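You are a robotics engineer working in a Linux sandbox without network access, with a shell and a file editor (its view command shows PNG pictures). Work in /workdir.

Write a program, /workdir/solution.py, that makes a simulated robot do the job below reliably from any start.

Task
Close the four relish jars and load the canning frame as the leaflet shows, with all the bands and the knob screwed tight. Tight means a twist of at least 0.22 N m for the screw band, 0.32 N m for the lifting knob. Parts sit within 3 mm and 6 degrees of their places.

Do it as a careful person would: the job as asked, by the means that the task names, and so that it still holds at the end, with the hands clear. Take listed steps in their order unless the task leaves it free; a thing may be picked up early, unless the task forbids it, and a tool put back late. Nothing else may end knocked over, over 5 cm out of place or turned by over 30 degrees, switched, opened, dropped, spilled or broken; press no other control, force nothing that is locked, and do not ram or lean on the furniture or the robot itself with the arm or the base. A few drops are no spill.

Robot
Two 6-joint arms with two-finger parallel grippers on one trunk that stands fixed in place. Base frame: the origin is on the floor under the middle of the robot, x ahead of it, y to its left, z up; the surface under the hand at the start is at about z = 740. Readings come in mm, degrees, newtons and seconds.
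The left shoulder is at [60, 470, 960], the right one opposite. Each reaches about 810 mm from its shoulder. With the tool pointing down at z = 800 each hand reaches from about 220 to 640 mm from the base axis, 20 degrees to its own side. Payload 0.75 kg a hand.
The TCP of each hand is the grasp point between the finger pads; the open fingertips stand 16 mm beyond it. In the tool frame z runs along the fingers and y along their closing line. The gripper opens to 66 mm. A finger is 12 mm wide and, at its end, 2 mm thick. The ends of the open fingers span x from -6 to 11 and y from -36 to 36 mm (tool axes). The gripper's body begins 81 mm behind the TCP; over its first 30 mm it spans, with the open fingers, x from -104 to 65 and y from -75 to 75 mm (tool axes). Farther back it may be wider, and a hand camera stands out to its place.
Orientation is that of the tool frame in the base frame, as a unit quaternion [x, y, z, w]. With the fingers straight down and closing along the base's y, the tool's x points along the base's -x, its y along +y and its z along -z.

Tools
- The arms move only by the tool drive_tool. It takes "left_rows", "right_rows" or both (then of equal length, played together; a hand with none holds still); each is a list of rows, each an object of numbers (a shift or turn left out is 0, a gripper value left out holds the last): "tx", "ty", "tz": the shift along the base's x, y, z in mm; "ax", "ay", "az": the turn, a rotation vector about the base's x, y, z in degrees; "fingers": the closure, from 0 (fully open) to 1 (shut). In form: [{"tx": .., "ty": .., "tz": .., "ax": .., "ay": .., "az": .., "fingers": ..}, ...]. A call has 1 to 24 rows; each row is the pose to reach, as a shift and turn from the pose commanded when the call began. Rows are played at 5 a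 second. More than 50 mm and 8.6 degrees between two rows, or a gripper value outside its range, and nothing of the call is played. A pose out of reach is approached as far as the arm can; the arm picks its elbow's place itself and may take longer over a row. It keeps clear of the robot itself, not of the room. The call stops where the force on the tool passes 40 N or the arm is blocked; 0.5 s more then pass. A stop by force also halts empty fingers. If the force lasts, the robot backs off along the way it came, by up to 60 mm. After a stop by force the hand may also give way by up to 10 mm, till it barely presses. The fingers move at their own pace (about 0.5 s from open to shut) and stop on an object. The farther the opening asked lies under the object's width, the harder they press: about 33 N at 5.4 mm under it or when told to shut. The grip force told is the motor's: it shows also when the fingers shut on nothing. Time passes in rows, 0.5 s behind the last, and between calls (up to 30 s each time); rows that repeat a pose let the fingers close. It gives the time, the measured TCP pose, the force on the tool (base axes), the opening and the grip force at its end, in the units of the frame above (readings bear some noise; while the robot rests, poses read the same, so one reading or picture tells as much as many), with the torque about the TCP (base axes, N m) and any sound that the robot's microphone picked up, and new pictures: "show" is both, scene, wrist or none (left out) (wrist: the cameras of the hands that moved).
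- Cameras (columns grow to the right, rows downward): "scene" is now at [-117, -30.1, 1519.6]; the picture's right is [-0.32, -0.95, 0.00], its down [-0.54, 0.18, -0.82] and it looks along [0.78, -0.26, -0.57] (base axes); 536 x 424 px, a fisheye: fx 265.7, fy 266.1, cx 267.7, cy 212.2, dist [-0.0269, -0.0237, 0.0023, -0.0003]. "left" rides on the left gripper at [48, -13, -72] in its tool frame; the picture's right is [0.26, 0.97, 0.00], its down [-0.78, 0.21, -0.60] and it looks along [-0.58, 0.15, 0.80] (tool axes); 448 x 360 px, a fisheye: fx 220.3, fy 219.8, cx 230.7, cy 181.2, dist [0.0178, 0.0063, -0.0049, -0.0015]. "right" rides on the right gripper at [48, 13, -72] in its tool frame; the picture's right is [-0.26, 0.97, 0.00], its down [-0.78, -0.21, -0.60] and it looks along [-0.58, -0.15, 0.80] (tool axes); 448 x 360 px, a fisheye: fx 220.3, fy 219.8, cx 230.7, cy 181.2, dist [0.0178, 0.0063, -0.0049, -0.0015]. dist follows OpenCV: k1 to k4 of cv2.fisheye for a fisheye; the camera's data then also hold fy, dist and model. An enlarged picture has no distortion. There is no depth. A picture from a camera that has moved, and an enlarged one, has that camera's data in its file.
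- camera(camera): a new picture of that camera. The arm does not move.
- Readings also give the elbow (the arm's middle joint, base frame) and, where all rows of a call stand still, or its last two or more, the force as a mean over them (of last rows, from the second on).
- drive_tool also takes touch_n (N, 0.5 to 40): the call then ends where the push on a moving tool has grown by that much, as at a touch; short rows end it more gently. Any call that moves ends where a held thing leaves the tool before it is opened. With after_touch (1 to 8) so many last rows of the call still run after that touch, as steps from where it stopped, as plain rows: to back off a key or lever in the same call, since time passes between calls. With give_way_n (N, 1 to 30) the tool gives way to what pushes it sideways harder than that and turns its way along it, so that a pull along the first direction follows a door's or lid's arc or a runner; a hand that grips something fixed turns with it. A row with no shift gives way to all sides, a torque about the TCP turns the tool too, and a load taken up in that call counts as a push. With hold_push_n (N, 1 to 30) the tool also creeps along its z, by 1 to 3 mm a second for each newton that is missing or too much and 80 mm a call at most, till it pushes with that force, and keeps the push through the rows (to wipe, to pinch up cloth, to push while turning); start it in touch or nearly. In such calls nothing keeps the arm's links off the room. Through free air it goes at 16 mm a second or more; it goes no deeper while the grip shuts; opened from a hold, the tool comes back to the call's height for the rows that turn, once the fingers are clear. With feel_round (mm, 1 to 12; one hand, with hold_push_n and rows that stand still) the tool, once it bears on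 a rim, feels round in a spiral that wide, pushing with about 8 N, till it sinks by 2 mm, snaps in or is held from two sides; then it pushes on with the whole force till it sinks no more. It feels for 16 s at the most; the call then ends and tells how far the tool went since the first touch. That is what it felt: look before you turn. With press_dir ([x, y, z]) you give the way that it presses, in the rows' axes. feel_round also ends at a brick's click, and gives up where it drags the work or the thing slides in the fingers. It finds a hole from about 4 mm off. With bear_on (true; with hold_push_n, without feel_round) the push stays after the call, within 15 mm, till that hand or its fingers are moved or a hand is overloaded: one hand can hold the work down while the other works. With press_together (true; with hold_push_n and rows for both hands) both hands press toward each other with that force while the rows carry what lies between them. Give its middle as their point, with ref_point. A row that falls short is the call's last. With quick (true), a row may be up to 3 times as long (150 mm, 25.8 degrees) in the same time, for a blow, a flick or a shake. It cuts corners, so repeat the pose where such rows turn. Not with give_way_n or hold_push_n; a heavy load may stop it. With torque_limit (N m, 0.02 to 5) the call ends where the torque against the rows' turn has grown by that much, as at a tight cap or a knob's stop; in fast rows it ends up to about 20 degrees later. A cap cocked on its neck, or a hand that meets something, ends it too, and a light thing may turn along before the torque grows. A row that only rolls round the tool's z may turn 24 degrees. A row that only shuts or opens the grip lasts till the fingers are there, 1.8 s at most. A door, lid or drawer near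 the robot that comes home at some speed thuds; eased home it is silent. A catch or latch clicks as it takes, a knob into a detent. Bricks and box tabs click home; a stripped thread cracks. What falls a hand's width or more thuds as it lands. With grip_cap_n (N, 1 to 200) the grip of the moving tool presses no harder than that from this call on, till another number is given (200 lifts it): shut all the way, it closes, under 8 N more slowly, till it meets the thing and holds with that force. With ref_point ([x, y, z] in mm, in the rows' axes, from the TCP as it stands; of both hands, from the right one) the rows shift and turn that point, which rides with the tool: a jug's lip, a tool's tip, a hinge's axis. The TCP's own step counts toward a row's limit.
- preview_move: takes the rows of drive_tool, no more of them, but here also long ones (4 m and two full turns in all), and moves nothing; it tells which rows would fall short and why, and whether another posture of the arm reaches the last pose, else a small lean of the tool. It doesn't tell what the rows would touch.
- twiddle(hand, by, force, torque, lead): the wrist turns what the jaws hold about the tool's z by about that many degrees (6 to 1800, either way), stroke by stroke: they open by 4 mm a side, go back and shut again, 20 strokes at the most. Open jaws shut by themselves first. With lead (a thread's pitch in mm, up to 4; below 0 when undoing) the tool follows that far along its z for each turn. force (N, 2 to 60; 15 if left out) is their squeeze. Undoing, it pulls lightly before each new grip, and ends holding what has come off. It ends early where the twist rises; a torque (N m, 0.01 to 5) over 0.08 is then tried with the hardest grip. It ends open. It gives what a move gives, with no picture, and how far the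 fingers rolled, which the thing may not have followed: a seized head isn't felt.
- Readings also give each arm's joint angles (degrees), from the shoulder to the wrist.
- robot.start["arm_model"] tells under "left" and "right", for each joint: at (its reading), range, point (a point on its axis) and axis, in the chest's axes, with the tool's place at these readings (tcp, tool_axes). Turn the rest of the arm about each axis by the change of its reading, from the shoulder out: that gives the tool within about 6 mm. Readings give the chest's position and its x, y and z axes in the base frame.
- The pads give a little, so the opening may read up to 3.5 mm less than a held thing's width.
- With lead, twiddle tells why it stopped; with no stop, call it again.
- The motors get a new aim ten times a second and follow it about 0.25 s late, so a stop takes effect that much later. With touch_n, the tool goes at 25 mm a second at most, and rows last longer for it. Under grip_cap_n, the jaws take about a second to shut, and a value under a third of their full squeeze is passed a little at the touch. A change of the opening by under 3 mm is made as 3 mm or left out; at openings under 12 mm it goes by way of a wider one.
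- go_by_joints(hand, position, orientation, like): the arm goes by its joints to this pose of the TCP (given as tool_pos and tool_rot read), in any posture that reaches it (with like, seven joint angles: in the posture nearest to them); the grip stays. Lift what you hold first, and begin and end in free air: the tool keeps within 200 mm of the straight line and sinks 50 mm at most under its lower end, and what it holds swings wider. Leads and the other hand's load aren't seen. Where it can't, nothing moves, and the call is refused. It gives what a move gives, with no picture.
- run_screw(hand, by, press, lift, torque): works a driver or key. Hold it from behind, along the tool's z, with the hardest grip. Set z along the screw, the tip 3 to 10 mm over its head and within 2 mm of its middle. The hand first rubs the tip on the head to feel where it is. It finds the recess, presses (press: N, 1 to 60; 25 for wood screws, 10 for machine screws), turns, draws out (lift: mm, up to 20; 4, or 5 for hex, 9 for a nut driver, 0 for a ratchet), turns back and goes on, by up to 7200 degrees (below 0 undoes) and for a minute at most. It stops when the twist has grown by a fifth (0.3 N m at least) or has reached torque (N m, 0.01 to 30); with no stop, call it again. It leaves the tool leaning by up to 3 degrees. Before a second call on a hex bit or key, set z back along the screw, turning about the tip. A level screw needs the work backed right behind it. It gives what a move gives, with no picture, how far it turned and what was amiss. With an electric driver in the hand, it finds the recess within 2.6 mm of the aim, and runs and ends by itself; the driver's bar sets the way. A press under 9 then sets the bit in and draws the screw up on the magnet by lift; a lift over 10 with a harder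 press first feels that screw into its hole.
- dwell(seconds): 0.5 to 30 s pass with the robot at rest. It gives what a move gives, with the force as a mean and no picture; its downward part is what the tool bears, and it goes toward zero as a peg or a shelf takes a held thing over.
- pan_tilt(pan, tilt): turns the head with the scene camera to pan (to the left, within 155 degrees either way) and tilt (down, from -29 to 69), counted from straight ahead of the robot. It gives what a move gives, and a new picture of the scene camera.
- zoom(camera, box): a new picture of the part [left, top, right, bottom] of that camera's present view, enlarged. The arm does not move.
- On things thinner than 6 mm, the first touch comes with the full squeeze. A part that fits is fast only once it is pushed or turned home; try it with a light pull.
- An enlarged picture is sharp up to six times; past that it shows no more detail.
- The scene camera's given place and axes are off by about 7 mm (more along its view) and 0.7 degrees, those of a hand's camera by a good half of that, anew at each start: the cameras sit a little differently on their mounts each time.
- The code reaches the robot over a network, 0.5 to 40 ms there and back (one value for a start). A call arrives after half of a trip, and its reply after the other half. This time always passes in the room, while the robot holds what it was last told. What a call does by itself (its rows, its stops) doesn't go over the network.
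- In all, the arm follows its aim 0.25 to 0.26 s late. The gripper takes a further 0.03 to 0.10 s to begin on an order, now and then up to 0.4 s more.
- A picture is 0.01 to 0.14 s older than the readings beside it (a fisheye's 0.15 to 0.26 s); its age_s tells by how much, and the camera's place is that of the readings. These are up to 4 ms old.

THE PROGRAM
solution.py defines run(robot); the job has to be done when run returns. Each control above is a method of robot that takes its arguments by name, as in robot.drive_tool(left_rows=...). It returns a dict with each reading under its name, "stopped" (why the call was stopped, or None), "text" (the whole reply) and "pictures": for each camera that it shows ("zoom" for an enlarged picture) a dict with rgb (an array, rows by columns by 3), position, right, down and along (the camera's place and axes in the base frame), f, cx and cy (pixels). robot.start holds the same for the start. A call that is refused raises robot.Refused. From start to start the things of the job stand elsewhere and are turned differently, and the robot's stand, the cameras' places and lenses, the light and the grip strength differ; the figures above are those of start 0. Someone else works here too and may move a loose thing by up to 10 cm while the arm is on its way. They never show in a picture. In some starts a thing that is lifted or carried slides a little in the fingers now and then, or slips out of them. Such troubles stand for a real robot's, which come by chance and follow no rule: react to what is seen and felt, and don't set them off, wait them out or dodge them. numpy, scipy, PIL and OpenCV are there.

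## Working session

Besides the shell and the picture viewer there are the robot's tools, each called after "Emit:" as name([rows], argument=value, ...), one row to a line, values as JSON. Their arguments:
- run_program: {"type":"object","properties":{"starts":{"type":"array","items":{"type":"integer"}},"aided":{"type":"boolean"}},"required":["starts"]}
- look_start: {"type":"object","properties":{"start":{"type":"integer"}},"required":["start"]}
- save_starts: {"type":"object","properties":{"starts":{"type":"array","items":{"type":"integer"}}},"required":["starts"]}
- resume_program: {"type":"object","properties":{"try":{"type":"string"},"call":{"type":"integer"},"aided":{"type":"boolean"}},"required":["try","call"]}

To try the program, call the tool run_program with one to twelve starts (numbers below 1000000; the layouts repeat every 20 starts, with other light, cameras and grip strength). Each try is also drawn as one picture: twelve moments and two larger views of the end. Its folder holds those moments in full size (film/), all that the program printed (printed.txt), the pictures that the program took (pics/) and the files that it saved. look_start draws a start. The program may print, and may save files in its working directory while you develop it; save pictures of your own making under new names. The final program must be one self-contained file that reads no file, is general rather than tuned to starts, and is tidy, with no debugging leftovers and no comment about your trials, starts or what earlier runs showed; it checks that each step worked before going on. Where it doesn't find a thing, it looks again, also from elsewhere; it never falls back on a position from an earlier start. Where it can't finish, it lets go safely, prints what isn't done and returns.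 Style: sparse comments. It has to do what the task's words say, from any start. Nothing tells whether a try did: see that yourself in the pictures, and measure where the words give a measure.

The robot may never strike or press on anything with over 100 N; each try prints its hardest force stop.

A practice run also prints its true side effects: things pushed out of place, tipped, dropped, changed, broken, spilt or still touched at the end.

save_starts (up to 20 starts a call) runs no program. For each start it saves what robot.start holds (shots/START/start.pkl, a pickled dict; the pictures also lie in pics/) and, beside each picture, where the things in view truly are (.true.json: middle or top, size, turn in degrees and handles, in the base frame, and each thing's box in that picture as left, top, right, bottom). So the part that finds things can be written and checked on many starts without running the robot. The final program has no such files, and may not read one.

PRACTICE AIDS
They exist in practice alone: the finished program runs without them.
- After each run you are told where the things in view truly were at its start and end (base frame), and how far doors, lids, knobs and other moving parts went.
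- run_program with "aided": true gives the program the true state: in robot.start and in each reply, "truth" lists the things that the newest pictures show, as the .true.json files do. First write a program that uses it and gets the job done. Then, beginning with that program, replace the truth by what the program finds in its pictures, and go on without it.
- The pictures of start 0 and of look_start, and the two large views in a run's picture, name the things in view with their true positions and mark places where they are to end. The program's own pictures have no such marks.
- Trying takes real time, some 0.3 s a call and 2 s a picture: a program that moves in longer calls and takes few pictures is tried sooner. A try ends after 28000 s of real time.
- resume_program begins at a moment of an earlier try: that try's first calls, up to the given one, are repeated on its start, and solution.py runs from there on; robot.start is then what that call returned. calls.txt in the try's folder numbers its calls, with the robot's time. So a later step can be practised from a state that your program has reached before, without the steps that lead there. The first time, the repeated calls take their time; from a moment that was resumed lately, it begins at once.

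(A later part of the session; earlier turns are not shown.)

```bash
cd /workdir && cat src/e_bench.py
```

```text
# ---------------------------------------------------------------- the cameras' picture of the table

class Head:
    """The scene camera."""

    def __init__(self, robot):
        self.robot, self.grey, self.lens = robot, None, None
        self.errors, self.expected, self.spread = np.zeros(6), np.zeros(6), np.array([7, 7, 7, .7, .7, .7])

    def face_table(self, tilt):
        self.lens = View(self.robot.pan_tilt(pan=0, tilt=tilt)["pictures"]["scene"])
        self.grey = table_grey(self.lens)

    def camera(self, q, mount, errors):
        return nudged(mount, errors)

    def picture(self, point, radius):
        reply = self.robot.zoom(camera="scene", box=self.lens.box(point, radius))
        view = View(reply["pictures"]["zoom"], self.grey)
        view.owner, view.q, view.mount = self, None, view.pose
        view.pose = self.camera(None, view.mount, self.errors)
        return view

    def tiles(self):
        return [self.picture(np.array([520, y, TABLE]), 235) for y in (435, 145, -145, -435)]


def table_grey(view):
    spots = square_grid(400, 10) * (.3, 1, 0) + (540, 0, TABLE)
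    uv = view.pixels(spots)[None]
    colours = view.sample(uv)[0][view.shows(uv)[0]]
    tint = np.ptp(colours, axis=1) / colours.max(1)
    return np.median(colours[tint <= np.median(tint)], 0)


def tune(views, covariance):
    """Sets the errors of the cameras' owners so that they explain where the views were taken from."""
    owners = list({v.owner: None for v in views})
    cuts = np.cumsum([len(o.errors) for o in owners])[:-1]
    wobble = np.concatenate([(.5, .5, .5, .15, .15, .15) if v.q is not None else (.1, .1, .1, .03, .03, .03)
                             for v in views])
    whiten = np.linalg.inv(np.linalg.cholesky(covariance + np.diag(wobble ** 2)))
    expected, spread = (np.concatenate(x) for x in zip(*[(o.expected, o.spread) for o in owners]))

    def misses(x):
        errors = dict(zip(owners, np.split(x, cuts)))
        off = np.concatenate([offset(v.pose, v.owner.camera(v.q, v.mount, errors[v.owner])) for v in views])
        return np.r_[whiten @ off, (x - expected) / spread]

    best = least_squares(misses, np.concatenate([o.errors for o in owners]), loss="soft_l1", f_scale=2,
                         diff_step=None, max_nfev=12)
    for owner, errors in zip(owners, np.split(best.x, cuts)):
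        owner.errors = errors


def align(view, parts, pivot, turns, half):
    """Lays a view whose pose is only roughly known on the parts; gives the share of edges that agree."""
    start = view.pose
    near = [p for p in parts if view.faces(p) and norm(p.at - view.eye) < 430]
    outlines = [o for o in (Outline(view, p, parts) for p in near) if len(o) > 8]
    if len(outlines) < 2:
        return 0.0
    shifts, best = square_grid(half, 2.5), (-1, start)
    for turn in turns:
        view.pose = nudged(frame(pivot), np.array([0, 0, 0, 0, 0, turn])) @ frame(-pivot) @ start
        scores = sum(o.scores(shifts, 2.5) * len(o) ** .5 for o in outlines)
        if scores.max() > best[0]:
            best = scores.max(), frame(-shifts[scores.argmax()]) @ view.pose
    view.pose = best[1]
    copies = [Part(p.kind, p.pose) for p in near]
    loose = {p: (p.pose, (1.2, 1.2, .3 + 1.5 * (p.kind == "ring"), .1, .1, 1)) for p in copies}
    outlines, _ = fit([view], {**loose, view: (start, (12, 12, 8, 5, 5, 5))}, spans=(9, 8, 6, 4, 3, 3, 2, 2))
    return float(np.mean([o.support() for o in outlines])) if outlines else 0.0


class Bench:
    """What stands where, as far as the cameras have shown."""
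    COUNTS = {"base": 1, "jar": 4, "band": 4, "knob": 1, "ring": 4, "plate": 1, "lid": 4, "cross": 1}
    VIEWPOINTS = [(480, 28, 0), (420, 42, -70), (570, 16, -30), (560, 38, 40), (400, 14, 90), (500, 30, 150)]

    def __init__(self, robot):
        self.robot = robot
        self.left, self.right = self.arms = Arm(robot, "left"), Arm(robot, "right")
        self.head, self.parts = Head(robot), []

    def of(self, kind):
        return [p for p in self.parts if p.kind == kind]

    def one(self, kind):
        if not self.of(kind):
            raise Trouble(f"no {kind} is to be seen")
        return self.of(kind)[0]

    def loose(self, kind):
        return [p for p in self.of(kind) if not p.on]

    def stack(self, root):
        return [root] + [q for p in self.parts if p.on is root for q in self.stack(p)]

    def shift(self, root, motion):
        for part in self.stack(root):
            part.pose = motion @ part.pose

    @property
    def top(self):
        return self.one("rails").at[:2] + TOP

    def ready(self, arm):
        return frame((420, 380 * arm.sign, 1020), pointing(-14 * arm.sign))

    def park(self, arm):
        if not arm.parked:
            arm.jump(frame((200, 700 * arm.sign, 1050), pointing(58 * arm.sign)))
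            arm.parked = True

    def use(self, arm):
        self.park(self.right if arm is self.left else self.left)
        if arm.parked:
            arm.jump(self.ready(arm))
            arm.parked = False

    def measure(self, views, part, aside, root=None, held=None):
        """Fits a part, moves what it is fixed to along with it, and tells how well its edges agree."""
        before = part.pose
        loose = {part: resting(part, aside)}
        if held:
            loose[held] = held.pose, (1.5, 1.5, 1.5, 1, 1, 1)
        outlines, _ = fit(views, loose, self.parts, spans=(10, 8, 6, 4, 3, 3, 2, 2))
        note("measure", part, before, outlines, views, held and loose[held][0])
        share, motion, part.pose = agreement(outlines, part), part.pose @ inv(before), before
        if share > .4:
            self.shift(root or part, motion)
        return share

    def find(self, views, kind, count, area):
        """Adds those of the likeliest places to the parts that bear a closer look."""
        for pose in likely_places(views, kind, area, count + 6):
            part = Part(kind, pose)
            if count and self.measure(views, part, 10) > .55 and clearance(
                    apply(part.pose, BULKS[kind].points), [p for p in self.parts if p.kind != "rails"]) > -6:
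                self.parts.append(part)
                count -= 1

    def find_frame(self, views):
        base = self.one("base")
        for pose in [base.pose] + likely_places(views, "base", self.top, 3):
            turn = wrap(yaw_of(pose) - yaw_of(base.pose), 90)
            motion = standing(*pose[:3, 3], yaw_of(base.pose) + turn) @ inv(base.pose)
            self.shift(base, motion)
            if self.measure(views, base, 10) > .5:
                return
            self.shift(base, inv(motion))

    def take_stock(self, views):
        """Confirms the parts that are still where they were, and searches for the others."""
        if not self.of("rails"):
            self.find(views, "rails", 1, np.array([(250, -150), (560, 350)]))
        for part in [p for p in self.parts if p.kind != "rails" and not p.on]:
            if any(v.faces(part) for v in views) and self.measure(views, part, 6) < .5:
                if len(self.stack(part)) > 1:
                    self.find_frame(views)
                else:
                    self.parts.remove(part)
        for kind, count in self.COUNTS.items():
            if len(self.of(kind)) < count:
                self.find(views, kind, count - len(self.of(kind)), self.top)
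        note("stock", [len(self.of(kind)) for kind in self.COUNTS])

    def survey(self):
        for arm in self.arms:
            self.park(arm)
        tiles = self.head.tiles()
        self.take_stock(tiles)
        return tiles

    def sweep(self, arm):
        """Leads the open hand over its half of the table, and halts at each viewpoint."""
        self.use(arm)
        for reach, turn, roll in self.VIEWPOINTS:
            facing = -turn * arm.sign
            place = arm.shoulder * (1, 1, 0) + reach * heading(facing) + (950 if reach < 540 else 925) * UP
            arm.move(frame(place, pointing(facing, max(0, reach - 540) / 3, roll * arm.sign)), 40, fingers=0)
            yield arm.picture()
        arm.move(self.ready(arm), 40)

    def search_by_hand(self, kind):
        for arm in self.arms:
            for view in list(self.sweep(arm)):
                missing = self.COUNTS[kind] - len(self.of(kind))
                if missing:
                    self.find([arm.hide_fingers(view, 66)], kind, missing, self.top)

    def look_round(self, arm):
        pictures, fingers, matched = [], [], []
        for view in self.sweep(arm):
            pictures.append(view)
            if len(pictures) % 2 == 0:
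                fingers.append(arm.picture(apply(arm.pose, (3, 0, 12)), 46))
        arm.find_fingers(fingers)
        for view in pictures:
            view.pose = arm.camera(view.q, view.mount, arm.errors)
            arm.hide_fingers(view, 66)
        arm.grey = np.median([table_grey(view) for view in pictures], 0)
        for view in pictures:
            view.rgb /= np.float32(arm.grey)
            view.pose = arm.camera(view.q, view.mount, arm.errors)
            search = ((-1.5, 0, 1.5), 15) if matched else (np.arange(-8, 9, 2), 40)
            share = align(view, self.parts, arm.true_pose(view.q, arm.errors)[:3, 3], *search)
            note("align", arm.side, round(share, 2), offset(view.pose, arm.camera(view.q, view.mount, arm.errors)))
            if share > .6:
                matched.append(view)
                tune(matched, np.diag(np.tile(np.square((2, 2, 1.5, .5, .5, .5)), len(matched))))
        if len(matched) < 3:
            raise Trouble(f"the {arm.side} hand's camera could not be matched with the table")
        return matched

    def calibrate(self, tiles):
        """Learns from the parts on the table where the hands and cameras truly are."""
        views = tiles + self.look_round(self.right) + self.look_round(self.left)
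        loose = {v: (v.pose, (40, 40, 40, 10, 10, 10)) for v in views}
        loose.update({p: (p.pose, (30, 30, 3, 8, 8, .1)) if p.kind == "ring"
                      else (upright(p.pose, TABLE), (30, 30, .05, .05, .05, 20)) for p in self.parts})
        _, covariance = fit(views, loose, spans=(6, 4, 4, 3, 3, 2))
        n = 6 * len(views)
        tune(views, covariance[:n, :n])
        for view in views:
            loose[view] = view.owner.camera(view.q, view.mount, view.owner.errors), (.5, .5, .5, .15, .15, .15)
        fit(views, loose, spans=(3, 2))
        for arm in self.arms:
            arm.pose = arm.true_pose(arm.q, arm.errors)
        note("calibrated", np.max([np.abs(offset(view.pose, loose[view][0])) for view in views], 0))

    def look(self, arm, part, half=0, aside=3.0, root=None, point=None, radius=None):
        """Measures a part, and with it the held one, in an enlarged picture of the hand's camera."""
        point = apply(part.pose, (0, 0, .6 * part.shape.height)) if point is None else point
        view = arm.hide_fingers(arm.picture(point, radius or 1.5 * part.shape.radius + 10), arm.gap)
        if arm.held:
            arm.held.pose = arm.pose @ arm.grip
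        step = seek(view, part, self.parts, half)[0] if half else np.zeros(3)
        self.shift(root or part, frame(step))
        share = self.measure([view], part, aside, root, arm.held)
        if arm.held:
            arm.grip = inv(arm.pose) @ arm.held.pose
        if share < .4:
            self.shift(root or part, frame(-step))
            raise Trouble(f"the {part.kind} is not where it was")

    def check_grip(self, arm):
        """Measures how the part lies in the fingers."""
        part = arm.held
        part.pose = expected = arm.pose @ arm.grip
        middle = apply(part.pose, (0, 0, .6 * part.shape.height))
        view = arm.hide_fingers(arm.picture(middle, 1.5 * part.shape.radius + 10), arm.gap)
        tilt = 10 if part.kind == "ring" else 4
        outlines, _ = fit([view], {part: (expected, (2, 2, 2, tilt, tilt, 3))}, self.parts, (16, 12, 8, 6, 4, 3, 2, 2))
        note("grip", part, expected, outlines, [view], None)
        if agreement(outlines, part) < .4:
            raise Trouble(f"the {part.kind} does not lie in the fingers as it should")
        arm.grip = inv(arm.pose) @ part.pose
```

```bash
cd /workdir && cat src/f_handle.py
```

```text
# ---------------------------------------------------------------- taking, carrying and setting down

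class Hold(NamedTuple):
    height: float
    depth: float
    opening: float
    gap: float


# Where the pads meet a part, how far along the fingers that is, and the opening before and after.
HOLDS = {"base": Hold(102, 10, 34, 7), "plate": Hold(39, 11, 40, 19), "jar": Hold(49, 11, 66, 55),
         "ring": Hold(2, 14.5, 22, 3.5), "lid": Hold(10, 13, 58, 45.5), "band": Hold(12, 10, 65, 52),
         "cross": Hold(11, 10, 40, 21), "knob": Hold(16, 11, 50, 35)}
FACINGS = np.arange(-180, 180, 15)
LEANS = (0, 10, 15, 20, 25, 30, 35, 40, 45, 50)
CRUISE = TABLE + 148


class Grasp(NamedTuple):
    facing: float
    lean: float = 0.0
    roll: float = 0.0
    side: float = 0.0

    def pose(self, part):
        """Rings are taken by their wall, on this side; parts that get screwed, on the wrist's axis."""
        hold, R = HOLDS[part.kind], pointing(self.facing, self.lean, self.roll)
        point, x = apply(part.pose, (0, 0, hold.height)), 3.0
        if part.kind == "ring":
            point = point + 21.6 * self.side * unit(np.cross(part.pose[:3, 2], R[:, 0] * (1, 1, 0)))
            x -= np.clip(18 * R[2, 0], -5, 5)
        elif part.kind in ("band", "knob") and not self.lean:
            x = 0.0
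        return frame(point - R @ (x, 0, hold.depth), R)


def grasps(part, lean):
    """The ways to take a part at a lean, in sets that hold it alike."""
    sets = [[Grasp(facing, lean, roll, side) for facing in FACINGS]
            for roll in ((0, 180) if lean else (0,)) for side in ((1, -1) if part.kind == "ring" else (0,))]
    return [[g] for alike in sets for g in alike] if part.kind in ("plate", "cross") else sets


def placings(grip, point, yaw=None):
    """The tool's poses with the held part standing at a point."""
    return [standing(*point, turn) @ inv(grip) for turn in (FACINGS if yaw is None else yaw + np.arange(0, 360, 90))]


class Handler(Bench):
    def room(self, T, points, enough=10.0):
        """How clear of everything these points on the tool stay on their way down to a pose."""
        P, others = apply(T, points), [p for p in self.parts if all(p is not arm.held for arm in self.arms)]
        if P[:, 2].min() < TABLE - 2:
            return 0.0
        return min(clearance(P + height * UP, others, enough) for height in (0, 12, 35))

    def best(self, arm, poses, points, extra=None):
        """The cost and the index of the pose that is easiest to reach and has room."""
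        costs = np.array([arm.strain(T) for T in poses]) + (0 if extra is None else extra)
        best = np.inf, None
        for k in np.argsort(costs):
            if costs[k] >= best[0]:
                break
            if all(arm.strain(up(poses[k], height), 1) < np.inf for height in (60, 130)):
                room = self.room(poses[k], points)
                if room > 1.5 and costs[k] + 10 / room < best[0]:
                    best = costs[k] + 10 / room - 1, k
        return best

    def free_spots(self, part):
        """Places on the table at which the left hand can take a part from straight above, the nearest first."""
        low, high = self.top
        spots = lattice((*low + 60, TABLE), (*high - 60, TABLE), 18)
        reach = np.linalg.norm((spots - self.left.shoulder)[:, :2], axis=1)
        spots = spots[(reach > 330) & (reach < 558)]
        disc = np.vstack([circle(r, z, n=r)[0] for r in (8, 20, 32, 44) for z in (5, 20)])
        others = [p for p in self.parts if p is not part]
        found = []
        for spot in spots[np.argsort(np.linalg.norm(spots - part.at, axis=1))]:
            if clearance(disc + spot, others, 3) > 2 and all(norm(spot - other) > 30 for other in found):
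                found.append(spot)
        return found

    def staging(self, arm, part, grip, spots):
        """The cost and the tool's pose for setting a part down on one of the spots."""
        points = np.vstack([hand_points(HOLDS[part.kind].opening), apply(grip, BULKS[part.kind].points)])
        parts, self.parts = self.parts, [p for p in self.parts if p is not part]
        low, high = self.top
        best = np.inf, None
        for rank, spot in enumerate(spots):
            if rank / 5 > best[0]:
                break
            poses = [T for T in placings(grip, spot) if arm.strain(T) < np.inf]
            poses = [T for T in poses if np.all(np.abs(apply(T @ grip, BULKS[part.kind].points)[:, :2] - (low + high) / 2)
                                                < (high - low) / 2 - 10)]
            cost, k = self.best(arm, poses, points)
            if cost + rank / 5 < best[0]:
                best = cost + rank / 5, poses[k]
        self.parts = parts
        return best

    def plan(self, part, arms, leans, then):
        """The cheapest arm and grasp, where then(arm, grip) prices what is to follow."""
        points, best = hand_points(HOLDS[part.kind].opening), (np.inf, None, None)
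        for lean in leans:
            for arm in arms:
                for alike in grasps(part, lean):
                    cost, k = self.best(arm, [g.pose(part) for g in alike], points) if lean / 8 < best[0] else best[:2]
                    if cost + lean / 8 < best[0]:
                        cost += lean / 8 + then(arm, inv(alike[k].pose(part)) @ upright(part.pose, part.at[2]))
                        if cost < best[0]:
                            best = cost, arm, alike[k]
        return best

    def travel(self, arm, T, opening=None):
        """Goes up, across and down to a pose."""
        self.use(arm)
        points = arm.points(66)
        start, end = (up(X, max(0, CRUISE - apply(X, points)[:, 2].min())) for X in (arm.pose, T))
        middle = frame((start[:3, 3] + end[:3, 3]) / 2 + 70 * UP, end[:3, :3])
        routes = [[], [up(start, 70), up(end, 70)], [middle], [frame(middle[:3, 3], start[:3, :3])]]
        for stops in routes + [[self.ready(arm)]] * (arm.held is None or arm.held.kind != "jar"):
            stops = [start, *stops, end]
            across = [X for a, b in zip(stops, stops[1:]) for X in arm.path(a, b, 25 if arm.held else 40)]
            if arm.passes(across) and all(clearance(apply(X, points), self.of("rails"), 4) > 3 for X in across):
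                break
        else:
            raise Trouble(f"the {arm.side} arm has no way there")
        if opening is not None and start[2, 3] > arm.pose[2, 3]:
            arm.move(start, 20)
        lift = arm.path(arm.pose, start, 18)
        arm.follow(lift + across + arm.path(end, T, 22), fingers=None if opening is None else 1 - opening / 66)

    def retire(self, arm):
        if not arm.parked:
            self.travel(arm, self.ready(arm))

    def park(self, arm):
        if self.parts and not arm.parked and norm(arm.pose[:3, 3] - self.ready(arm)[:3, 3]) > 30:
            self.retire(arm)
        super().park(arm)

    def close_on(self, arm, part, grasp, sight):
        """Brings the fingers round a part, guided by two looks, and shuts them."""
        hold = HOLDS[part.kind]
        self.travel(arm, up(grasp.pose(part), 62), hold.opening)
        sight(16)
        arm.move(up(grasp.pose(part), 22), 12)
        sight(0)
        if self.room(grasp.pose(part), hand_points(hold.opening)) < .5:
            raise Trouble(f"there is no room for the fingers at the {part.kind}")
        point = apply(grasp.pose(part), arm.tip)
        arm.settle(point + 22 * UP, 1.0, 6)
        arm.lower(point, 3, 3)
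        note("at grasp", part.kind, grasp, arm.at - point, arm.force)
        if arm.at[2] > point[2] + 3:
            raise Trouble(f"the fingers met something above the {part.kind}")
        grip = inv(arm.pose) @ part.pose
        arm.set_fingers(0, 4)
        if abs(arm.gap - hold.gap) > 2.6:
            arm.set_fingers(hold.opening)
            raise Trouble(f"the fingers missed the {part.kind}")
        grip[1, 3] -= apply(grip, (0, 0, hold.height))[1] - 21.6 * np.sign(grip[1, 3]) * (part.kind == "ring")
        return grip

    def take(self, arm, part, grasp):
        arm.grip = self.close_on(arm, part, grasp, lambda half: self.look(arm, part, half, 3 + half / 4))
        arm.held, part.on, part.level = part, None, TABLE
        arm.move(up(arm.pose, 28), 8)
        self.check_grip(arm)

    def release(self, arm, opening=None):
        part = arm.held
        part.pose = arm.pose @ arm.grip
        arm.set_fingers(opening or HOLDS[part.kind].opening)
        arm.held = None

    def set_down(self, arm):
        """Stands the held part on a free spot."""
        part, grip = arm.held, arm.grip
        part.pose = arm.pose @ grip
        if part.kind == "ring":
            grip = inv(arm.pose) @ upright(part.pose, apply(part.pose, BULKS["ring"].points)[:, 2].min())
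        _, T = self.staging(arm, part, grip, self.free_spots(part))
        if T is None:
            raise Trouble(f"there is no free spot for the {part.kind}")
        self.travel(arm, up(T, 16))
        point = apply(T, arm.tip)
        arm.lower(point - 7 * UP, 3, 2.5)
        note("set down", part.kind, arm.at - point, arm.force)
        if arm.at[2] > point[2] + 8:
            raise Trouble("something lies on the free spot")
        arm.bear(1)
        self.release(arm)
        part.pose = upright(part.pose, TABLE)
        arm.move(up(arm.pose, 30), 10)

    def fetch(self, part, seat, yaw=None, steepest=0):
        """Gets a part into the left hand so that it can be placed; if need be by way of a free spot."""
        points = hand_points(HOLDS[part.kind].opening)
        for _ in range(3):
            leans = [lean for lean in LEANS if lean <= steepest]
            _, arm, grasp = self.plan(part, [self.left], leans,
                                      lambda arm, grip: self.best(arm, placings(grip, seat, yaw), points)[0])
            direct = arm is not None
            if not direct:
                spots = self.free_spots(part)
                _, arm, grasp = self.plan(part, self.arms, LEANS, lambda arm, grip: self.staging(arm, part, grip, spots)[0])
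            if arm is None:
                raise Trouble(f"the {part.kind} is out of reach")
            note("fetch", part.kind, part.at, arm.side, direct, grasp)
            self.take(arm, part, grasp)
            if direct and tilt_of(part.pose) < 5:
                return
            self.set_down(arm)
        raise Trouble(f"the {part.kind} could not be taken level")

    def drag_plan(self, gain):
        """Arm, grasp and shift that bring the frame nearer to where the left hand works best."""
        base = self.one("base")
        others = [p for p in self.parts if p not in self.stack(base)]
        outline = apply(base.pose, np.vstack([P for z in (4, 12) for P, _ in square(86, z)]))
        sweep = circle(192, TABLE + 175)[0]
        low, high = self.top

        def cost(spot):
            reach = norm((spot - self.left.shoulder)[:2])
            cramped = max(0, -clearance(sweep + spot * (1, 1, 0), self.of("rails"), 1))
            return max(0, reach - 475) + 3 * max(0, 430 - reach) + cramped + .15 * max(0, 330 - spot[1])

        shifts = square_grid(270, 10)
        corners = outline[:, :2].min(0), outline[:, :2].max(0)
        shifts = shifts[np.all((corners[0] + shifts[:, :2] > low + 15) & (corners[1] + shifts[:, :2] < high - 15), 1)]
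        costs = np.array([cost(base.at + s) + .05 * norm(s) for s in shifts])
        margin = min(9, clearance(outline, others, 10) - 1)
        points = hand_points(HOLDS["base"].opening)
        for k in np.argsort(costs):
            if costs[k] > cost(base.at) - gain:
                break
            way = [shifts[k] * t for t in np.linspace(1, 0, int(norm(shifts[k]) / 12) + 2)]
            if any(clearance(outline + s, others, 13) < (12 if s is way[0] else margin) for s in way):
                continue
            for lean in LEANS + (55,):
                for arm in self.arms:
                    alike = [g for each in grasps(base, lean) for g in each]
                    poses = [g.pose(base) for g in alike]
                    extra = [max(arm.strain(frame(s) @ T) for s in (way[0], way[len(way) // 2])) for T in poses]
                    _, n = self.best(arm, poses, points, extra)
                    if n is not None and all(clearance(apply(frame(s) @ poses[n], points), others, 6) > 5 for s in way):
                        return arm, alike[n], shifts[k]
        return None

    def look_at_frame(self, arm, half):
        base = self.one("base")
        self.look(arm, self.stack(base)[:2][-1], half, 3 + half / 4, base)

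    def drag(self, gain=35):
        """Slides the frame by its post."""
        plan, base = self.drag_plan(gain), self.one("base")
        if plan is None:
            return False
        arm, grasp, way = plan
        note("drag", base.at, way, arm.side, grasp)
        goal = base.at + way
        self.close_on(arm, base, grasp, lambda half: self.look_at_frame(arm, half))
        start, way = arm.at, (goal - base.at) * (1, 1, 0)
        try:
            arm.move(frame(way) @ arm.pose, 5)
            note("dragged", arm.at - start - way, arm.force)
            arm.settle(start + way, 4, 6, 4)
            note("dragged", arm.at - start - way, arm.force)
        finally:
            self.shift(base, frame((arm.at - start) * (1, 1, 0)))
        arm.relax()
        arm.set_fingers(HOLDS["base"].opening)
        arm.move(up(arm.pose, 50), 15)
        self.look_at_frame(arm, 16)
        return True
```

```bash
cd /workdir && cat src/g_job.py
```

```text
# ---------------------------------------------------------------- the steps of the leaflet

ORDER = ("plate", "jar", "ring", "lid", "band", "cross", "knob")
LEVELS = {"plate": 6, "jar": 6, "ring": 78, "lid": 76, "band": 71.5, "cross": 90.5, "knob": 108.5}
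PECKS = [np.zeros(3)] + [r * heading(a) for r, n in ((1, 6), (2, 10)) for a in np.arange(n) * 360 / n]
STROKE = 160


class Job(Handler):
    def seat(self, kind, on, aside=(0, 0)):
        """Where the underside of a part belongs."""
        return apply(on.pose, (*aside, TABLE + LEVELS[kind] - on.level))

    def bare_jar(self, kind):
        return next(jar for jar in self.of("jar") if all(p.on is not jar for p in self.of(kind)))

    def next_part(self, kind):
        if not self.loose(kind):
            self.search_by_hand(kind)
        if not self.loose(kind):
            raise Trouble(f"a {kind} is missing")
        return min(self.loose(kind), key=lambda p: norm(p.at - self.one("base").at))

    def attach(self, part, on):
        part.on, part.level = on, TABLE + LEVELS[part.kind]
        part.pose = upright(part.pose, part.level)

    def bring(self, seat, entry, sight, yaw=None, R=None):
        """Holds the part just over its seat, having seen both from aside and from there."""
        arm = self.left
        free = R is None
        if free:
            poses = placings(arm.grip, seat(), yaw and yaw())
            _, k = self.best(arm, poses, hand_points(HOLDS[arm.held.kind].opening))
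            if k is None:
                raise Trouble(f"the {arm.held.kind} can't be placed as it is held")
            R = poses[k][:3, :3]

        def pose(height):
            turn = yaw_of(frame(R=R) @ arm.grip)
            turn += wrap(yaw() - turn, 90) if yaw else 0
            if free:
                return standing(*seat() + height * UP, turn) @ inv(arm.grip)
            return frame(seat() + height * UP - R @ arm.grip[:3, 3], R)

        high = max(entry + 28, CRUISE - 15 - seat()[2])
        aside = frame(-28 * R[:, 0] * (1, 1, 0)) @ pose(high)
        self.travel(arm, aside if arm.strain(aside, 1) < np.inf else pose(high))
        sight(14, 5)
        arm.follow(arm.path(arm.pose, pose(high), 15) + arm.path(pose(high), pose(entry + 13), 12))
        sight(0, 1)
        arm.move(pose(entry + 6), 5)
        return apply(pose(0), arm.tip)

    def insert(self, point, entry, spacing, bite=4.0):
        """Lowers the held part till it is in by so much; where it meets a rim, it tries next to it."""
        arm = self.left
        for peck in PECKS:
            aim = point + spacing * peck
            arm.settle(aim + (entry + 5) * UP, .25 * spacing, 2.5)
            arm.lower(aim + (entry - bite - 1) * UP, 2.5, 2.5)
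            note("peck", arm.held.kind, spacing * peck[:2], arm.at - point, arm.force)
            if arm.at[2] < point[2] + entry - bite:
                return aim
            arm.move(up(arm.pose, 6), 6)
        raise Trouble(f"the {arm.held.kind} does not go in")

    def push_home(self, point, turn=0.0):
        arm = self.left
        for attempt in range(6):
            arm.lower(point - 5 * UP, 3, 3)
            note("home", arm.held.kind, arm.at - point, arm.force)
            if arm.at[2] < point[2] + 3.5:
                return arm.bear(1)
            arm.bear(7)
            arm.wiggle(3 + attempt, turn * (1 + attempt / 2))
        raise Trouble(f"the {arm.held.kind} does not go down")

    def leave(self, on, height=45):
        arm, part = self.left, self.left.held
        self.release(arm)
        self.attach(part, on)
        arm.move(up(arm.pose, height), 10)

    def hover(self, point, opening, facings=FACINGS, extra=None, x=3.0):
        """The easiest upright pose with the fingertips round a point."""
        poses = [frame(point - pointing(f) @ (x, 0, 16), pointing(f)) for f in facings]
        _, k = self.best(self.left, poses, hand_points(opening)[hand_points(opening)[:, 2] < 0], extra)
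        if k is None:
            raise Trouble("the frame is out of the left hand's reach")
        return poses[k]

    def misfit(self, part, point=None, radius=None):
        """Looks how a part sits on its support: how far off its seat it is, and its axis."""
        arm, on = self.left, part.on
        point = part.at + .6 * part.shape.height * UP if point is None else point
        view = arm.hide_fingers(arm.picture(point, radius or 1.5 * part.shape.radius + 10), arm.gap)
        before = part.pose
        part.pose = frame(seek(view, part, self.parts, 7)[0]) @ part.pose
        beneath = Part(on.kind, on.pose)
        others = [p for p in self.parts if p is not on]
        outlines, _ = fit([view], {part: (part.pose, (3, 3, 3, 7, 7, 5)), beneath: (on.pose, (2, 2, .7, .2, .2, 2))},
                          others, (10, 8, 6, 4, 3, 3, 2, 2))
        note("misfit", part, before, outlines, [view], None)
        if agreement(outlines, part) < .4:
            part.pose = before
            raise Trouble(f"the {part.kind} is not on the {on.kind}")
        off = part.at - beneath.at - (part.level - on.level) * UP
        note("sits", part.kind, off, part.pose[:2, 2] * 57.3, beneath.at - on.at)
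        return off, part.pose[:3, 2]

    def place_plate(self):
        self.drag(25)
        arm, base, plate = self.left, self.one("base"), self.next_part("plate")
        seat, yaw = lambda: self.seat("plate", base), lambda: yaw_of(base.pose)
        self.fetch(plate, seat(), yaw(), 50)
        point = self.bring(seat, 84, lambda half, aside: self.look(arm, base, half, aside), yaw)
        self.push_home(self.insert(point, 84, 2.8, 8), 2.5)
        self.leave(base, 90)

    def check_plate(self, plate):
        self.look_at_frame(self.left, 0)
        off, axis = self.misfit(plate)
        return True

    def place_jar(self):
        arm, plate = self.left, self.one("plate")
        self.drag(40)
        holes = [h for h in PITCH * np.array([(1, 1), (1, -1), (-1, 1), (-1, -1)])
                 if all(norm(jar.at - self.seat("jar", plate, h)) > 20 for jar in self.of("jar"))]
        hole = min(holes, key=lambda h: norm(self.seat("jar", plate, h) - arm.shoulder))
        self.next_part("jar")
        jar = min(self.loose("jar"), key=lambda p: norm(p.at[:2] - (self.top[0, 0] + 150, plate.at[1] + 100)))
        seat = lambda: self.seat("jar", plate, hole)
        self.fetch(jar, seat(), None, 0 if norm((seat() - arm.shoulder)[:2]) < 570 else 35)
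        point = self.bring(seat, 24, lambda half, aside: self.look(arm, plate, half, aside, plate.on))
        self.push_home(self.insert(point, 24, 2.0, 7))
        self.leave(plate, 60)

    def check_jar(self, jar):
        off, axis = self.misfit(jar, radius=75)
        return True

    def sight_jar(self, jar, part=None):
        return lambda half, aside: self.look(self.left, part or jar, half, aside, jar, jar.at + 78 * UP, 48)

    def place_ring(self):
        """Hooks the ring's far side over the jar's lip and lets the near side down."""
        while self.drag(12):
            pass
        arm, jar = self.left, self.bare_jar("ring")
        seat = lambda: self.seat("ring", jar)
        self.fetch(self.next_part("ring"), seat() + 4 * UP)
        side = np.sign(arm.grip[1, 3])
        poses = [T @ frame(R=rot((10 * side, 0, 0))) for T in placings(frame(arm.grip[:3, 3]) @ frame(R=pointing(0)), seat() + 8 * UP)]
        _, k = self.best(arm, poses, hand_points(14))
        if k is None:
            raise Trouble("the frame is out of the left hand's reach")
        R = poses[k][:3, :3]
        far = side * unit(R[:, 1] * (1, 1, 0))
        point = self.bring(lambda: seat() + 2 * far + 3.3 * UP, 6, self.sight_jar(jar), R=R)
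        arm.settle(point + 12 * UP, .4, 4)
        arm.lower(point, 2, 2.5)
        note("ring down", arm.at - point, arm.force)
        arm.nudge(arm.steps_for(0, point - 3.5 * far - arm.at), 2)
        ring = arm.held
        self.release(arm, 14)
        self.attach(ring, jar)
        ring.pose = frame(seat())
        arm.move(up(arm.pose, 25), 8)

    def view_from_above(self, part):
        T = self.hover(part.at + (part.shape.height + 30) * UP, 60)
        self.move_near(frame(-20 * T[:3, 0]) @ T, 66)

    def move_near(self, T, opening):
        """Goes to a pose over the frame; directly if that is close by and clear."""
        arm = self.left
        path = arm.path(arm.pose, T, 12)
        if not arm.parked and norm(T[:3, 3] - arm.pose[:3, 3]) < 70 and arm.passes(path) and all(
                clearance(apply(X, hand_points(w)), self.parts, 4) > 3 for X in path for w in (round(arm.gap), opening)):
            arm.follow(path, fingers=1 - opening / 66)
        else:
            self.travel(arm, T, opening)

    def touch(self, point, opening, facings=FACINGS, extra=None, x=3.0):
        """Sets the fingertips down on something at about this point; tells how much higher that is."""
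        arm = self.left
        self.move_near(up(self.hover(point, opening, facings, extra, x), 14), opening)
        point = point - x * arm.pose[:3, 0]
        arm.settle(point + 12 * UP, .5, 4)
        arm.lower(point - 5 * UP, 2, 2.2)
        note("touch", arm.at - point, arm.force)
        return arm.at[2] - point[2]

    def check_ring(self, ring):
        arm, jar = self.left, ring.on
        for attempt in range(6):
            self.view_from_above(ring)
            self.sight_jar(jar)(6, 3)
            off, axis = self.misfit(ring)
            ring.pose = frame(self.seat("ring", jar))
            if norm(off[:2]) < 1.0 and off[2] < 1.3 and norm(axis[:2]) < .04:
                return True
            across = off if norm(off[:2]) > 1.0 else axis
            askew = np.abs(wrap(FACINGS + 90 - bearing(across), 180)) / 6
            if across is off:
                point = jar.at + 69 * UP
                self.move_near(up(self.hover(point, 57, FACINGS, askew), 20), 57)
                point = point - 3 * arm.pose[:3, 0]
                arm.settle(point + 18 * UP, .5, 4)
                if arm.lower(point, 2.5, 2.2):
                    arm.set_fingers(44, 4)
                    arm.set_fingers(57)
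                note("squeeze", arm.at - point)
            else:
                self.touch(jar.at + 76 * UP, 42, FACINGS, askew)
            arm.move(up(arm.pose, 22), 8)
        return False

    def place_lid(self):
        arm, jar = self.left, self.bare_jar("lid")
        seat = lambda: self.seat("lid", jar)
        self.fetch(self.next_part("lid"), seat() + 4 * UP)
        point = self.bring(seat, 6, self.sight_jar(jar), R=self.hover(seat() + 8 * UP, 58)[:3, :3])
        arm.settle(point + 10 * UP, .35, 2.5)
        arm.lower(point, 2.5, 2.5)
        note("lid down", arm.at - point, arm.force)
        arm.bear(1)
        self.leave(jar, 20)

    def check_lid(self, lid):
        for attempt in range(3):
            self.view_from_above(lid)
            off, axis = self.misfit(lid)
            height = self.touch(lid.at * (1, 1, 0) + (lid.level + 12) * UP, 24)
            self.left.move(up(self.left.pose, 20), 8)
            lid.pose = upright(lid.pose, lid.level)
            return True

    def grip_to_turn(self, part):
        """Takes a band or the knob where it sits, with the wrist wound back."""
        arm, hold = self.left, HOLDS[part.kind]
        T = Grasp(bearing(part.at - arm.shoulder), 0, -STROKE).pose(part)
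        self.move_near(up(T, 26), hold.opening - 3)
        z = part.level
        self.look(arm, part, 0, 2, part.on if part.kind == "band" else part)
        point = apply(Grasp(0).pose(part), arm.tip)
        arm.settle(point + 22 * UP, .5, 5)
        arm.lower(point, 3, 3)
        arm.set_fingers(0, 4)
        note("regrip", part.kind, arm.at - point, arm.gap, part.at[2] - z)
        if abs(arm.gap - hold.gap) > 2.6:
            raise Trouble(f"the fingers missed the {part.kind}")

    def stroke(self, part, press, limit):
        """Turns what the fingers hold as far as the wrist goes, or till the twist passes a limit."""
        arm, twist = self.left, 0.0
        arm.bear(press)
        top = arm.at[2]
        for _ in range(4):
            arm.load(press * UP, .6, STROKE / 2)
            twist = arm.moment[2]
            note("turn", part.kind, arm.at - part.at, arm.force, twist)
            if twist > limit:
                break
        sunk = top - arm.at[2]
        return twist, sunk

    def let_go(self, part):
        arm = self.left
        arm.bear(0)
        arm.set_fingers(HOLDS[part.kind].opening - 3)
        arm.move(up(arm.pose, 24), 8)

    def place_band(self):
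        arm, jar = self.left, self.bare_jar("band")
        lid = next(p for p in self.of("lid") if p.on is jar)
        seat = lambda: self.seat("band", jar)
        self.fetch(self.next_part("band"), seat() + 6 * UP)
        R = pointing(bearing(jar.at - arm.shoulder), 0, -STROKE)
        point = self.insert(self.bring(seat, 16.5, self.sight_jar(jar, lid), R=R), 16.5, 1.4)
        arm.lower(point, 2.5, 2.5)
        note("band down", arm.at - point, arm.force)
        arm.bear(7)
        arm.wiggle(4, 0)
        note("band wiggled", arm.at - point, arm.force)
        band, arm.held = arm.held, None
        self.attach(band, jar)
        band.pose = frame(seat())
        self.stroke(band, 12, .2)
        self.let_go(band)

    def twist_band(self, band, side):
        """Turns the band by fingertips pressed on its top, so hard that the jar holds still in the frame."""
        arm, best, last = self.left, 0.0, 0.0
        facing = bearing(band.at - arm.shoulder) + 20
        self.view_from_above(band)
        self.look(arm, band, 0, 2, band.on)
        height = self.touch(band.at * (1, 1, 0) + (band.level + 19) * UP, 45, [facing], x=1.5)
        start = arm.at
        for k in range(18):
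            arm.load(33 * UP + 7 * side * arm.pose[:3, 1] * (k > 1), .6, 3.5 * (k > 3))
            best, last = max(best, (last + arm.moment[2]) / 2), arm.moment[2]
            note("twist", arm.at - start, arm.force, arm.moment)
            if best > .3 or norm(arm.at - start) > 8:
                break
        arm.bear(1)
        arm.move(up(arm.pose, 20), 8)
        return best

    def check_band(self, band):
        best = 0.0
        for attempt in range(6):
            if best < .15:
                self.grip_to_turn(band)
                self.stroke(band, 12, .2)
                self.let_go(band)
            best = max(best, self.twist_band(band, (-1) ** attempt))
            note("tight", best)
            if best > .3 - .01 * attempt:
                return True
        return False

    def place_cross(self):
        arm, base, cross = self.left, self.one("base"), self.next_part("cross")
        seat, yaw = lambda: self.seat("cross", base), lambda: yaw_of(base.pose) + 45
        self.fetch(cross, seat(), yaw(), 20)
        point = self.bring(seat, 27.5, self.sight_post, yaw)
        self.push_home(self.insert(point, 27.5, 2.8, 8))
        self.leave(base, 50)

    def sight_post(self, half, aside):
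        base = self.one("base")
        self.look_at_frame(self.left, half)
        self.look(self.left, base, 0, 2, None, base.at + 108 * UP, 35)

    def check_cross(self, cross):
        off, axis = self.misfit(cross)
        note("cross yaw", wrap(yaw_of(cross.pose) - yaw_of(cross.on.pose) - 45, 90))
        return True

    def place_knob(self):
        arm, base = self.left, self.one("base")
        seat = lambda: self.seat("knob", base)
        self.fetch(self.next_part("knob"), seat() + 10 * UP)
        R = pointing(bearing(base.at - arm.shoulder), 0, -STROKE)
        point = self.bring(seat, 9.5, self.sight_post, R=R)
        arm.settle(point + 14 * UP, .3, 2.5)
        note("checkpoint", "knob")
        arm.lower(point, 2, 2.5)
        note("knob down", arm.at - point, arm.force)
        knob, arm.held = arm.held, None
        self.attach(knob, base)
        knob.pose = frame(point * (1, 1, 0) + arm.pose[2, 3] * UP - arm.grip[2, 3] * UP)
        knob.level = knob.at[2]
        self.stroke(knob, 8, .2)
        self.let_go(knob)

    def check_knob(self, knob):
        for attempt in range(12):
            self.grip_to_turn(knob)
            twist, sunk = self.stroke(knob, 6, .36)
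            knob.level -= sunk
            self.let_go(knob)
            if twist > .36:
                return True
        return False

    def recover(self):
        """Frees the hands, and looks at the table afresh."""
        for arm in self.arms:
            if not arm.parked:
                arm.relax()
                if arm.held and abs(arm.gap - HOLDS[arm.held.kind].gap) < 2.6:
                    self.set_down(arm)
                elif arm.squeeze > 5:
                    arm.held = None
                    arm.set_fingers(min(66, arm.gap + 12))
                arm.held = None
        self.survey()

    def begin(self):
        for arm in self.arms:
            self.park(arm)
        self.head.face_table(50)
        self.calibrate(self.survey())
        self.survey()

    def advance(self, kind):
        part = next((p for p in self.of(kind) if p.on and not p.done), None)
        if part is None:
            getattr(self, f"place_{kind}")()
        elif getattr(self, f"check_{kind}")(part):
            part.done = True
            note("checkpoint", kind + str(sum(p.done for p in self.of(kind))))
        else:
            raise Trouble(f"a {kind} does not sit as it should")

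    def work(self):
        for kind in ORDER:
            setbacks, upset = 0, False
            while sum(p.done for p in self.of(kind)) < self.COUNTS[kind]:
                try:
                    if upset:
                        self.recover()
                    upset = False
                    self.advance(kind)
                except Trouble as trouble:
                    note("trouble", trouble)
                    setbacks, upset = setbacks + 1, True
                    if setbacks > 8:
                        raise
        self.survey()
```

```bash
cd /workdir && cat dev/devlib.py dev/mock.py dbg.py last.sh; ls shots shots/0 runs | head -90
```

```text
import pickle, os, time, base64, traceback, copy
np.set_printoptions(precision=1,suppress=True,linewidth=200)
KIND={'canning frame base':'base','jar spacer plate':'plate','corn relish jar':'jar','sealing ring':'ring','jar lid':'lid','hold-down cross':'cross','screw band':'band','lifting knob':'knob'}
class Spy:
    def __init__(s,r): s.r=r; s.n=0; s.start=r.start; s.Refused=r.Refused; s.last=r.start; s.truth=r.start.get('truth'); s.clock=0
    def __getattr__(s,name):
        f=getattr(s.r,name)
        def g(**k):
            rep=f(**k); s.n+=1; s.last=rep; s.clock=rep.get('clock',s.clock)
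            if rep.get('truth'): s.truth=rep['truth']
            if rep.get('stopped') or rep.get('sound'): log('STOP',rep.get('stopped'),rep.get('sound'))
            return rep
        return g
G={'troubles':0,'max':3,'stop':None}
class Halt(Exception): pass
def log(*a):
    with open('log.txt','a') as f: print(f'[{G["spy"].n}]',*[round(x,2) if isinstance(x,float) else x for x in a],file=f)
def tr(kind,at):
    c=[t for t in G['spy'].truth or [] if KIND.get(t['name'])==kind]
    return min(c,key=lambda t:norm(t['centre'][:2]-at[:2])) if c else None
def err(p):
    t=tr(p.kind,p.at)
    if not t or norm(t['centre'][:2]-p.at[:2])>130: return ''
    return f"err {apply(p.pose,(0,0,p.shape.height/2))-t['centre']} tilt {tilt_of(p.pose):.0f}/{t['tilt']}"+(f" yaw {wrap(yaw_of(p.pose)-t['yaw']-45*(p.kind=='cross'),90):.1f}" if p.kind in SQUARE else '')
def draw(view,outlines,name):
    im=np.clip(view.rgb*110,0,255).astype(np.uint8)[...,::-1].copy()
    im[view.clear==0]=im[view.clear==0]//4*3+np.uint8([30,0,30])
    for o in outlines:
        if not len(o) or o.view is not view: continue
        P,uv,n,g=o.project(); _,_,off,cl=o.measure(4)
        for p,f,c in zip(uv,off,cl):
            cv2.circle(im,(int(p[0]*16),int(p[1]*16)),14,(0,255,0) if abs(f)<1.5 and c>.3 else (255,0,255),-1,cv2.LINE_AA,4)
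    cv2.putText(im,f'{G["spy"].n} {name}',(4,14),0,.5,(0,255,255),1)
    os.makedirs('dbg',exist_ok=True); cv2.imwrite(f'dbg/{G["spy"].n:04d}_{name}.jpg',im,[cv2.IMWRITE_JPEG_QUALITY,88])
def note(tag,*a):
    if tag in('measure','grip','misfit'):
        part,before,O,views,hb=a
        if len(views)>1 or views[0].q is None: return
        draw(views[0],O,f'{tag}_{part.kind}'); h=views[0].owner.held
        log(tag,part.kind,f'{agreement(O,part):.2f}',offset(part.pose,before)[[0,1,2,5]],err(part),*(['| held',f'{agreement(O,h):.2f}',offset(h.pose,hb)[:3],err(h)] if h and hb is not None else []),*([inv(views[0].owner.pose)[:3]@part.pose[:,3]] if tag=='grip' else []))
    elif tag=='checkpoint':
        checkpoint(G['job'],a[0])
        if a[0]==G['stop']: raise Halt()
    elif tag=='trouble':
        log('TROUBLE',a[0],[f'{f.name}' for f in traceback.extract_tb(a[0].__traceback__)][2:]); G['troubles']+=1; print(G['spy'].n,'trouble',a[0])
        if G['troubles']>=G['max']: raise Halt()
    else: log(tag,*a)
def checkpoint(b,tag):
    def plain(o): return {k:v for k,v in o.__dict__.items() if k not in('lens','held','robot','shape','on')}
    ix=lambda p: b.parts.index(p) if p in b.parts else None
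    d=dict(arms=[plain(a) for a in b.arms],held=[ix(a.held) for a in b.arms],head=plain(b.head),job={k:v for k,v in b.__dict__.items() if k not in('robot','left','right','arms','head','parts')},
           parts=[plain(p) for p in b.parts],on=[ix(p.on) for p in b.parts],n=b.robot.n,lens=[{**o.lens.__dict__,'rgb':None,'clear':None} for o in (b.left,b.right,b.head)])
    os.makedirs('ck',exist_ok=True); pickle.dump(d,open(f'ck/{tag}.pkl','wb')); log('CHECKPOINT',tag,f'clock {b.robot.clock} real {time.time()-G["t0"]:.0f}'); G['last']=tag
def restore(robot,d):
    b=Job.__new__(Job); b.robot=robot; robot.n=d['n']; b.__dict__.update(d['job'])
    def new(c,x): o=c.__new__(c); o.__dict__.update(x); return o
    b.left,b.right=b.arms=tuple(new(Arm,x) for x in d['arms']); b.head=new(Head,d['head']); b.parts=[new(Part,{**Part(x['kind'],None).__dict__,**x}) for x in d['parts']]
    for p,k in zip(b.parts,d['on']): p.on=None if k is None else b.parts[k]
    for o,l in zip((b.left,b.right,b.head),d['lens']): o.robot=robot; o.lens=new(View,l)
    for a,h in zip(b.arms,d['held']): a.held=None if h is None else b.parts[h]
    return b
BLOB=None
def go(job): job.work()
def run(robot):
    robot=G['spy']=Spy(robot); G['t0']=time.time()
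    job=G['job']=restore(robot,pickle.loads(base64.b64decode(BLOB))) if BLOB else Job(robot)
    try:
        if not BLOB:
            job.begin()
            for p in job.parts: log(p.kind,p.at,err(p))
            note('checkpoint','begun')
        go(job)
    except Halt: pass
    except Exception: log(traceback.format_exc()); print(traceback.format_exc()[-300:])
    print('last',G.get('last'),'real',round(time.time()-G['t0'])); checkpoint(job,'end')
import glob,json,pickle,sys,time,traceback
for f in sorted(glob.glob('src/[a-g]_*.py')): exec(open(f).read())
exec(open('dev/util.py').read())
V=len(sys.argv)==2
L=[]
def note(tag,*a):
    if V and tag in('fetch','drag','trouble'): print(tag,*a)
    if tag=='fetch': L.append(f"{a[0][0]}{'' if a[3] else a[2][0].upper()}{a[4].lean:.0f}")
    if tag=='drag': L.append(f"DRAG{a[2][0]}{a[3].lean:.0f}>{norm((a[0]+a[1])[:2]-(60,470)):.0f}")
    if tag=='trouble': L.append(f'!!{a[0]}'); raise SystemError
class MArm(Arm):
    def follow(s,path,rest=1,fingers=None):
        if fingers is not None: s.gap=66*(1-fingers)
        for T in path:
            if s.strain(T,1)==np.inf: L.append(f'?reach{s.angles(T)[0][3:].round()},{s.angles(T)[1]:.0f}'); break
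        for T in path[:-3]:
            if s.job.dragging: break
            O=[p for p in s.job.parts if p is not s.held and not(s.held and s.held.kind in('plate','cross','knob') and p.kind=='base') and not (s.held and s.held.kind=='jar' and p.kind in('plate',))]
            c=[(clearance(apply(T,s.points()),[p],5),p.kind) for p in O]
            if min(c)[0]<-.5: L.append(f'?hit:{min(c)[1]}{min(c)[0]:.0f}:{traceback.extract_stack()[-2].name}/{traceback.extract_stack()[-3].name}'); break
        s.pose=path[-1]
    def jump(s,T): s.pose=T
    def settle(s,p,*a): s.pose=frame(p-s.at)@s.pose
    def lower(s,p,*a):
        p=p.copy(); n=traceback.extract_stack()[-2].name; p[2]+={'set_down':7,'push_home':5,'touch':5}.get(n,0); s.settle(p); return True
    def bear(s,*a): pass
    wiggle=relax=nudge=load=bear
    def steps_for(s,*a): return 0
    def set_fingers(s,o,*a):
        s.gap=o or HOLDS[s.job.kind].gap; s.job.dragging=(o==0 and s.job.kind=='base')
class MJob(Job):
    dragging=False
    def look(s,*a,**k): pass
    def check_grip(s,arm): arm.held.pose=arm.pose@arm.grip
    def close_on(s,arm,part,*a): s.kind=part.kind; return super().close_on(arm,part,*a)
    def grip_to_turn(s,part): s.kind=part.kind; super().grip_to_turn(part)
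    def misfit(s,part,**k): return np.zeros(3),UP
    def survey(s): 
        for a in s.arms: s.park(a)
    def stroke(s,*a):
        s.left.pose=s.left.pose@frame(R=rot((0,0,2*STROKE)))
        for t in range(0,360,30):
            c=clearance(apply(s.left.pose@frame(R=rot((0,0,t))),hand_points(53)),s.of('rails'),5)
            if c<4: L.append(f'?sweep{c:.0f}'); break
        return .5,0
    def twist_band(s,band,side): super().twist_band(band,side); return .4
class R: pass
for n in map(int,sys.argv[1:]):
    r=R(); r.start=pickle.load(open(f'shots/{n}/start.pkl','rb'))
    T=[]
    for f in glob.glob(f'shots/{n}/pics/*.true.json'):
        d=json.load(open(f)); d=d if isinstance(d,list) else d.get('things',d)
        for p in truth_parts([t for t in d if t['name'] in KIND]):
            if all(norm(p.at-q.at)>2 for q in T): T.append(p)
    j=MJob(r); j.left,j.right=j.arms=tuple(MArm(r,s) for s in('left','right'))
    for a in j.arms: a.job=j; a.parked=True
    m=np.mean([p.at for p in T if p.kind=='ring'],0); c=[p.at for p in T if p.kind=='cross'][0]
    rails=Part('rails',standing(round((m[0]-425)/50)*50+425,m[1]-8)); j.parts=[rails]+T
    rng=np.random.default_rng(n)
    for p in T:
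        if p.kind=='ring' and p.tilt>3: p.pose=nudged(up(p.pose,5),np.r_[0,0,0,0,p.tilt*np.sign(p.at[0]-rails.at[0]),0])
    for k,cnt in j.COUNTS.items():
        while len(j.of(k))<cnt:
            p=Part(k,standing(*(rails.at[:2]+rng.uniform((-25,-560),(300,-200)))))
            if clearance(apply(p.pose,BULKS[k].points),j.parts)>22 and norm(p.at[:2]-(60,-470))<705: j.parts.append(p)
    L.clear(); t=time.time()
    try: j.work()
    except SystemError: pass
    print(n,rails.at[:2].round(),f'{time.time()-t:.0f}s',' '.join(L),j.one('base').at[:2].round(),flush=True)
import sys,glob,cv2,numpy as np
run=sys.argv[1] if sys.argv[1]!='-' else sorted(glob.glob('/workdir/runs/*'))[-1]
if not run.startswith('/'): run=glob.glob(f'/workdir/runs/{run}*')[0]
fs=sorted(glob.glob(run+'/dbg/*.jpg')); sel=sys.argv[2] if len(sys.argv)>2 else 'True'
fs=[f for f in fs if eval(sel,dict(n=int(f.split('/')[-1][:4]),t=f.split('/')[-1][5:-4]))]
c=int(sys.argv[3]) if len(sys.argv)>3 else 4; S=int(sys.argv[4]) if len(sys.argv)>4 else 400
fs=fs[:24]; M=np.zeros((S*((len(fs)+c-1)//c),S*min(c,len(fs)),3),np.uint8)
for k,f in enumerate(fs):
    i=cv2.imread(f); s=S/max(i.shape[:2]); i=cv2.resize(i,None,fx=s,fy=s,interpolation=cv2.INTER_AREA if s<1 else cv2.INTER_CUBIC)[:S,:S]
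    M[k//c*S:k//c*S+i.shape[0],k%c*S:k%c*S+i.shape[1]]=i
cv2.imwrite('/workdir/tmp/a.png',M)
#!/bin/bash
d=$(ls -d /workdir/runs/* | tail -1); echo $d; cat $d/printed.txt | cut -c1-${1:-220}
runs:
002_start1
003_start1
004_start1
005_start1
006_start1
007_start1
008_start11
008_start17
008_start2
008_start5
008_start7
008_start8
009_start2
010_start2
011_start2
012_start2
013_start2
014_start2
015_start2
016_start2
017_start2
018_start2
019_start2
020_start2
021_start2
022_start2
023_start2
024_start2
025_start2
026_start2
027_start2
028_start2
029_start2
030_start2
031_start2
032_start2
033_start2
034_start2
035_start2
036_start2
037_start2
038_start2
039_start2
040_start2

shots:
0
1
10
11
12
13
14
15
16
17
18
19
2
3
4
5
6
7
8
9

shots/0:
pics
start.pkl
```

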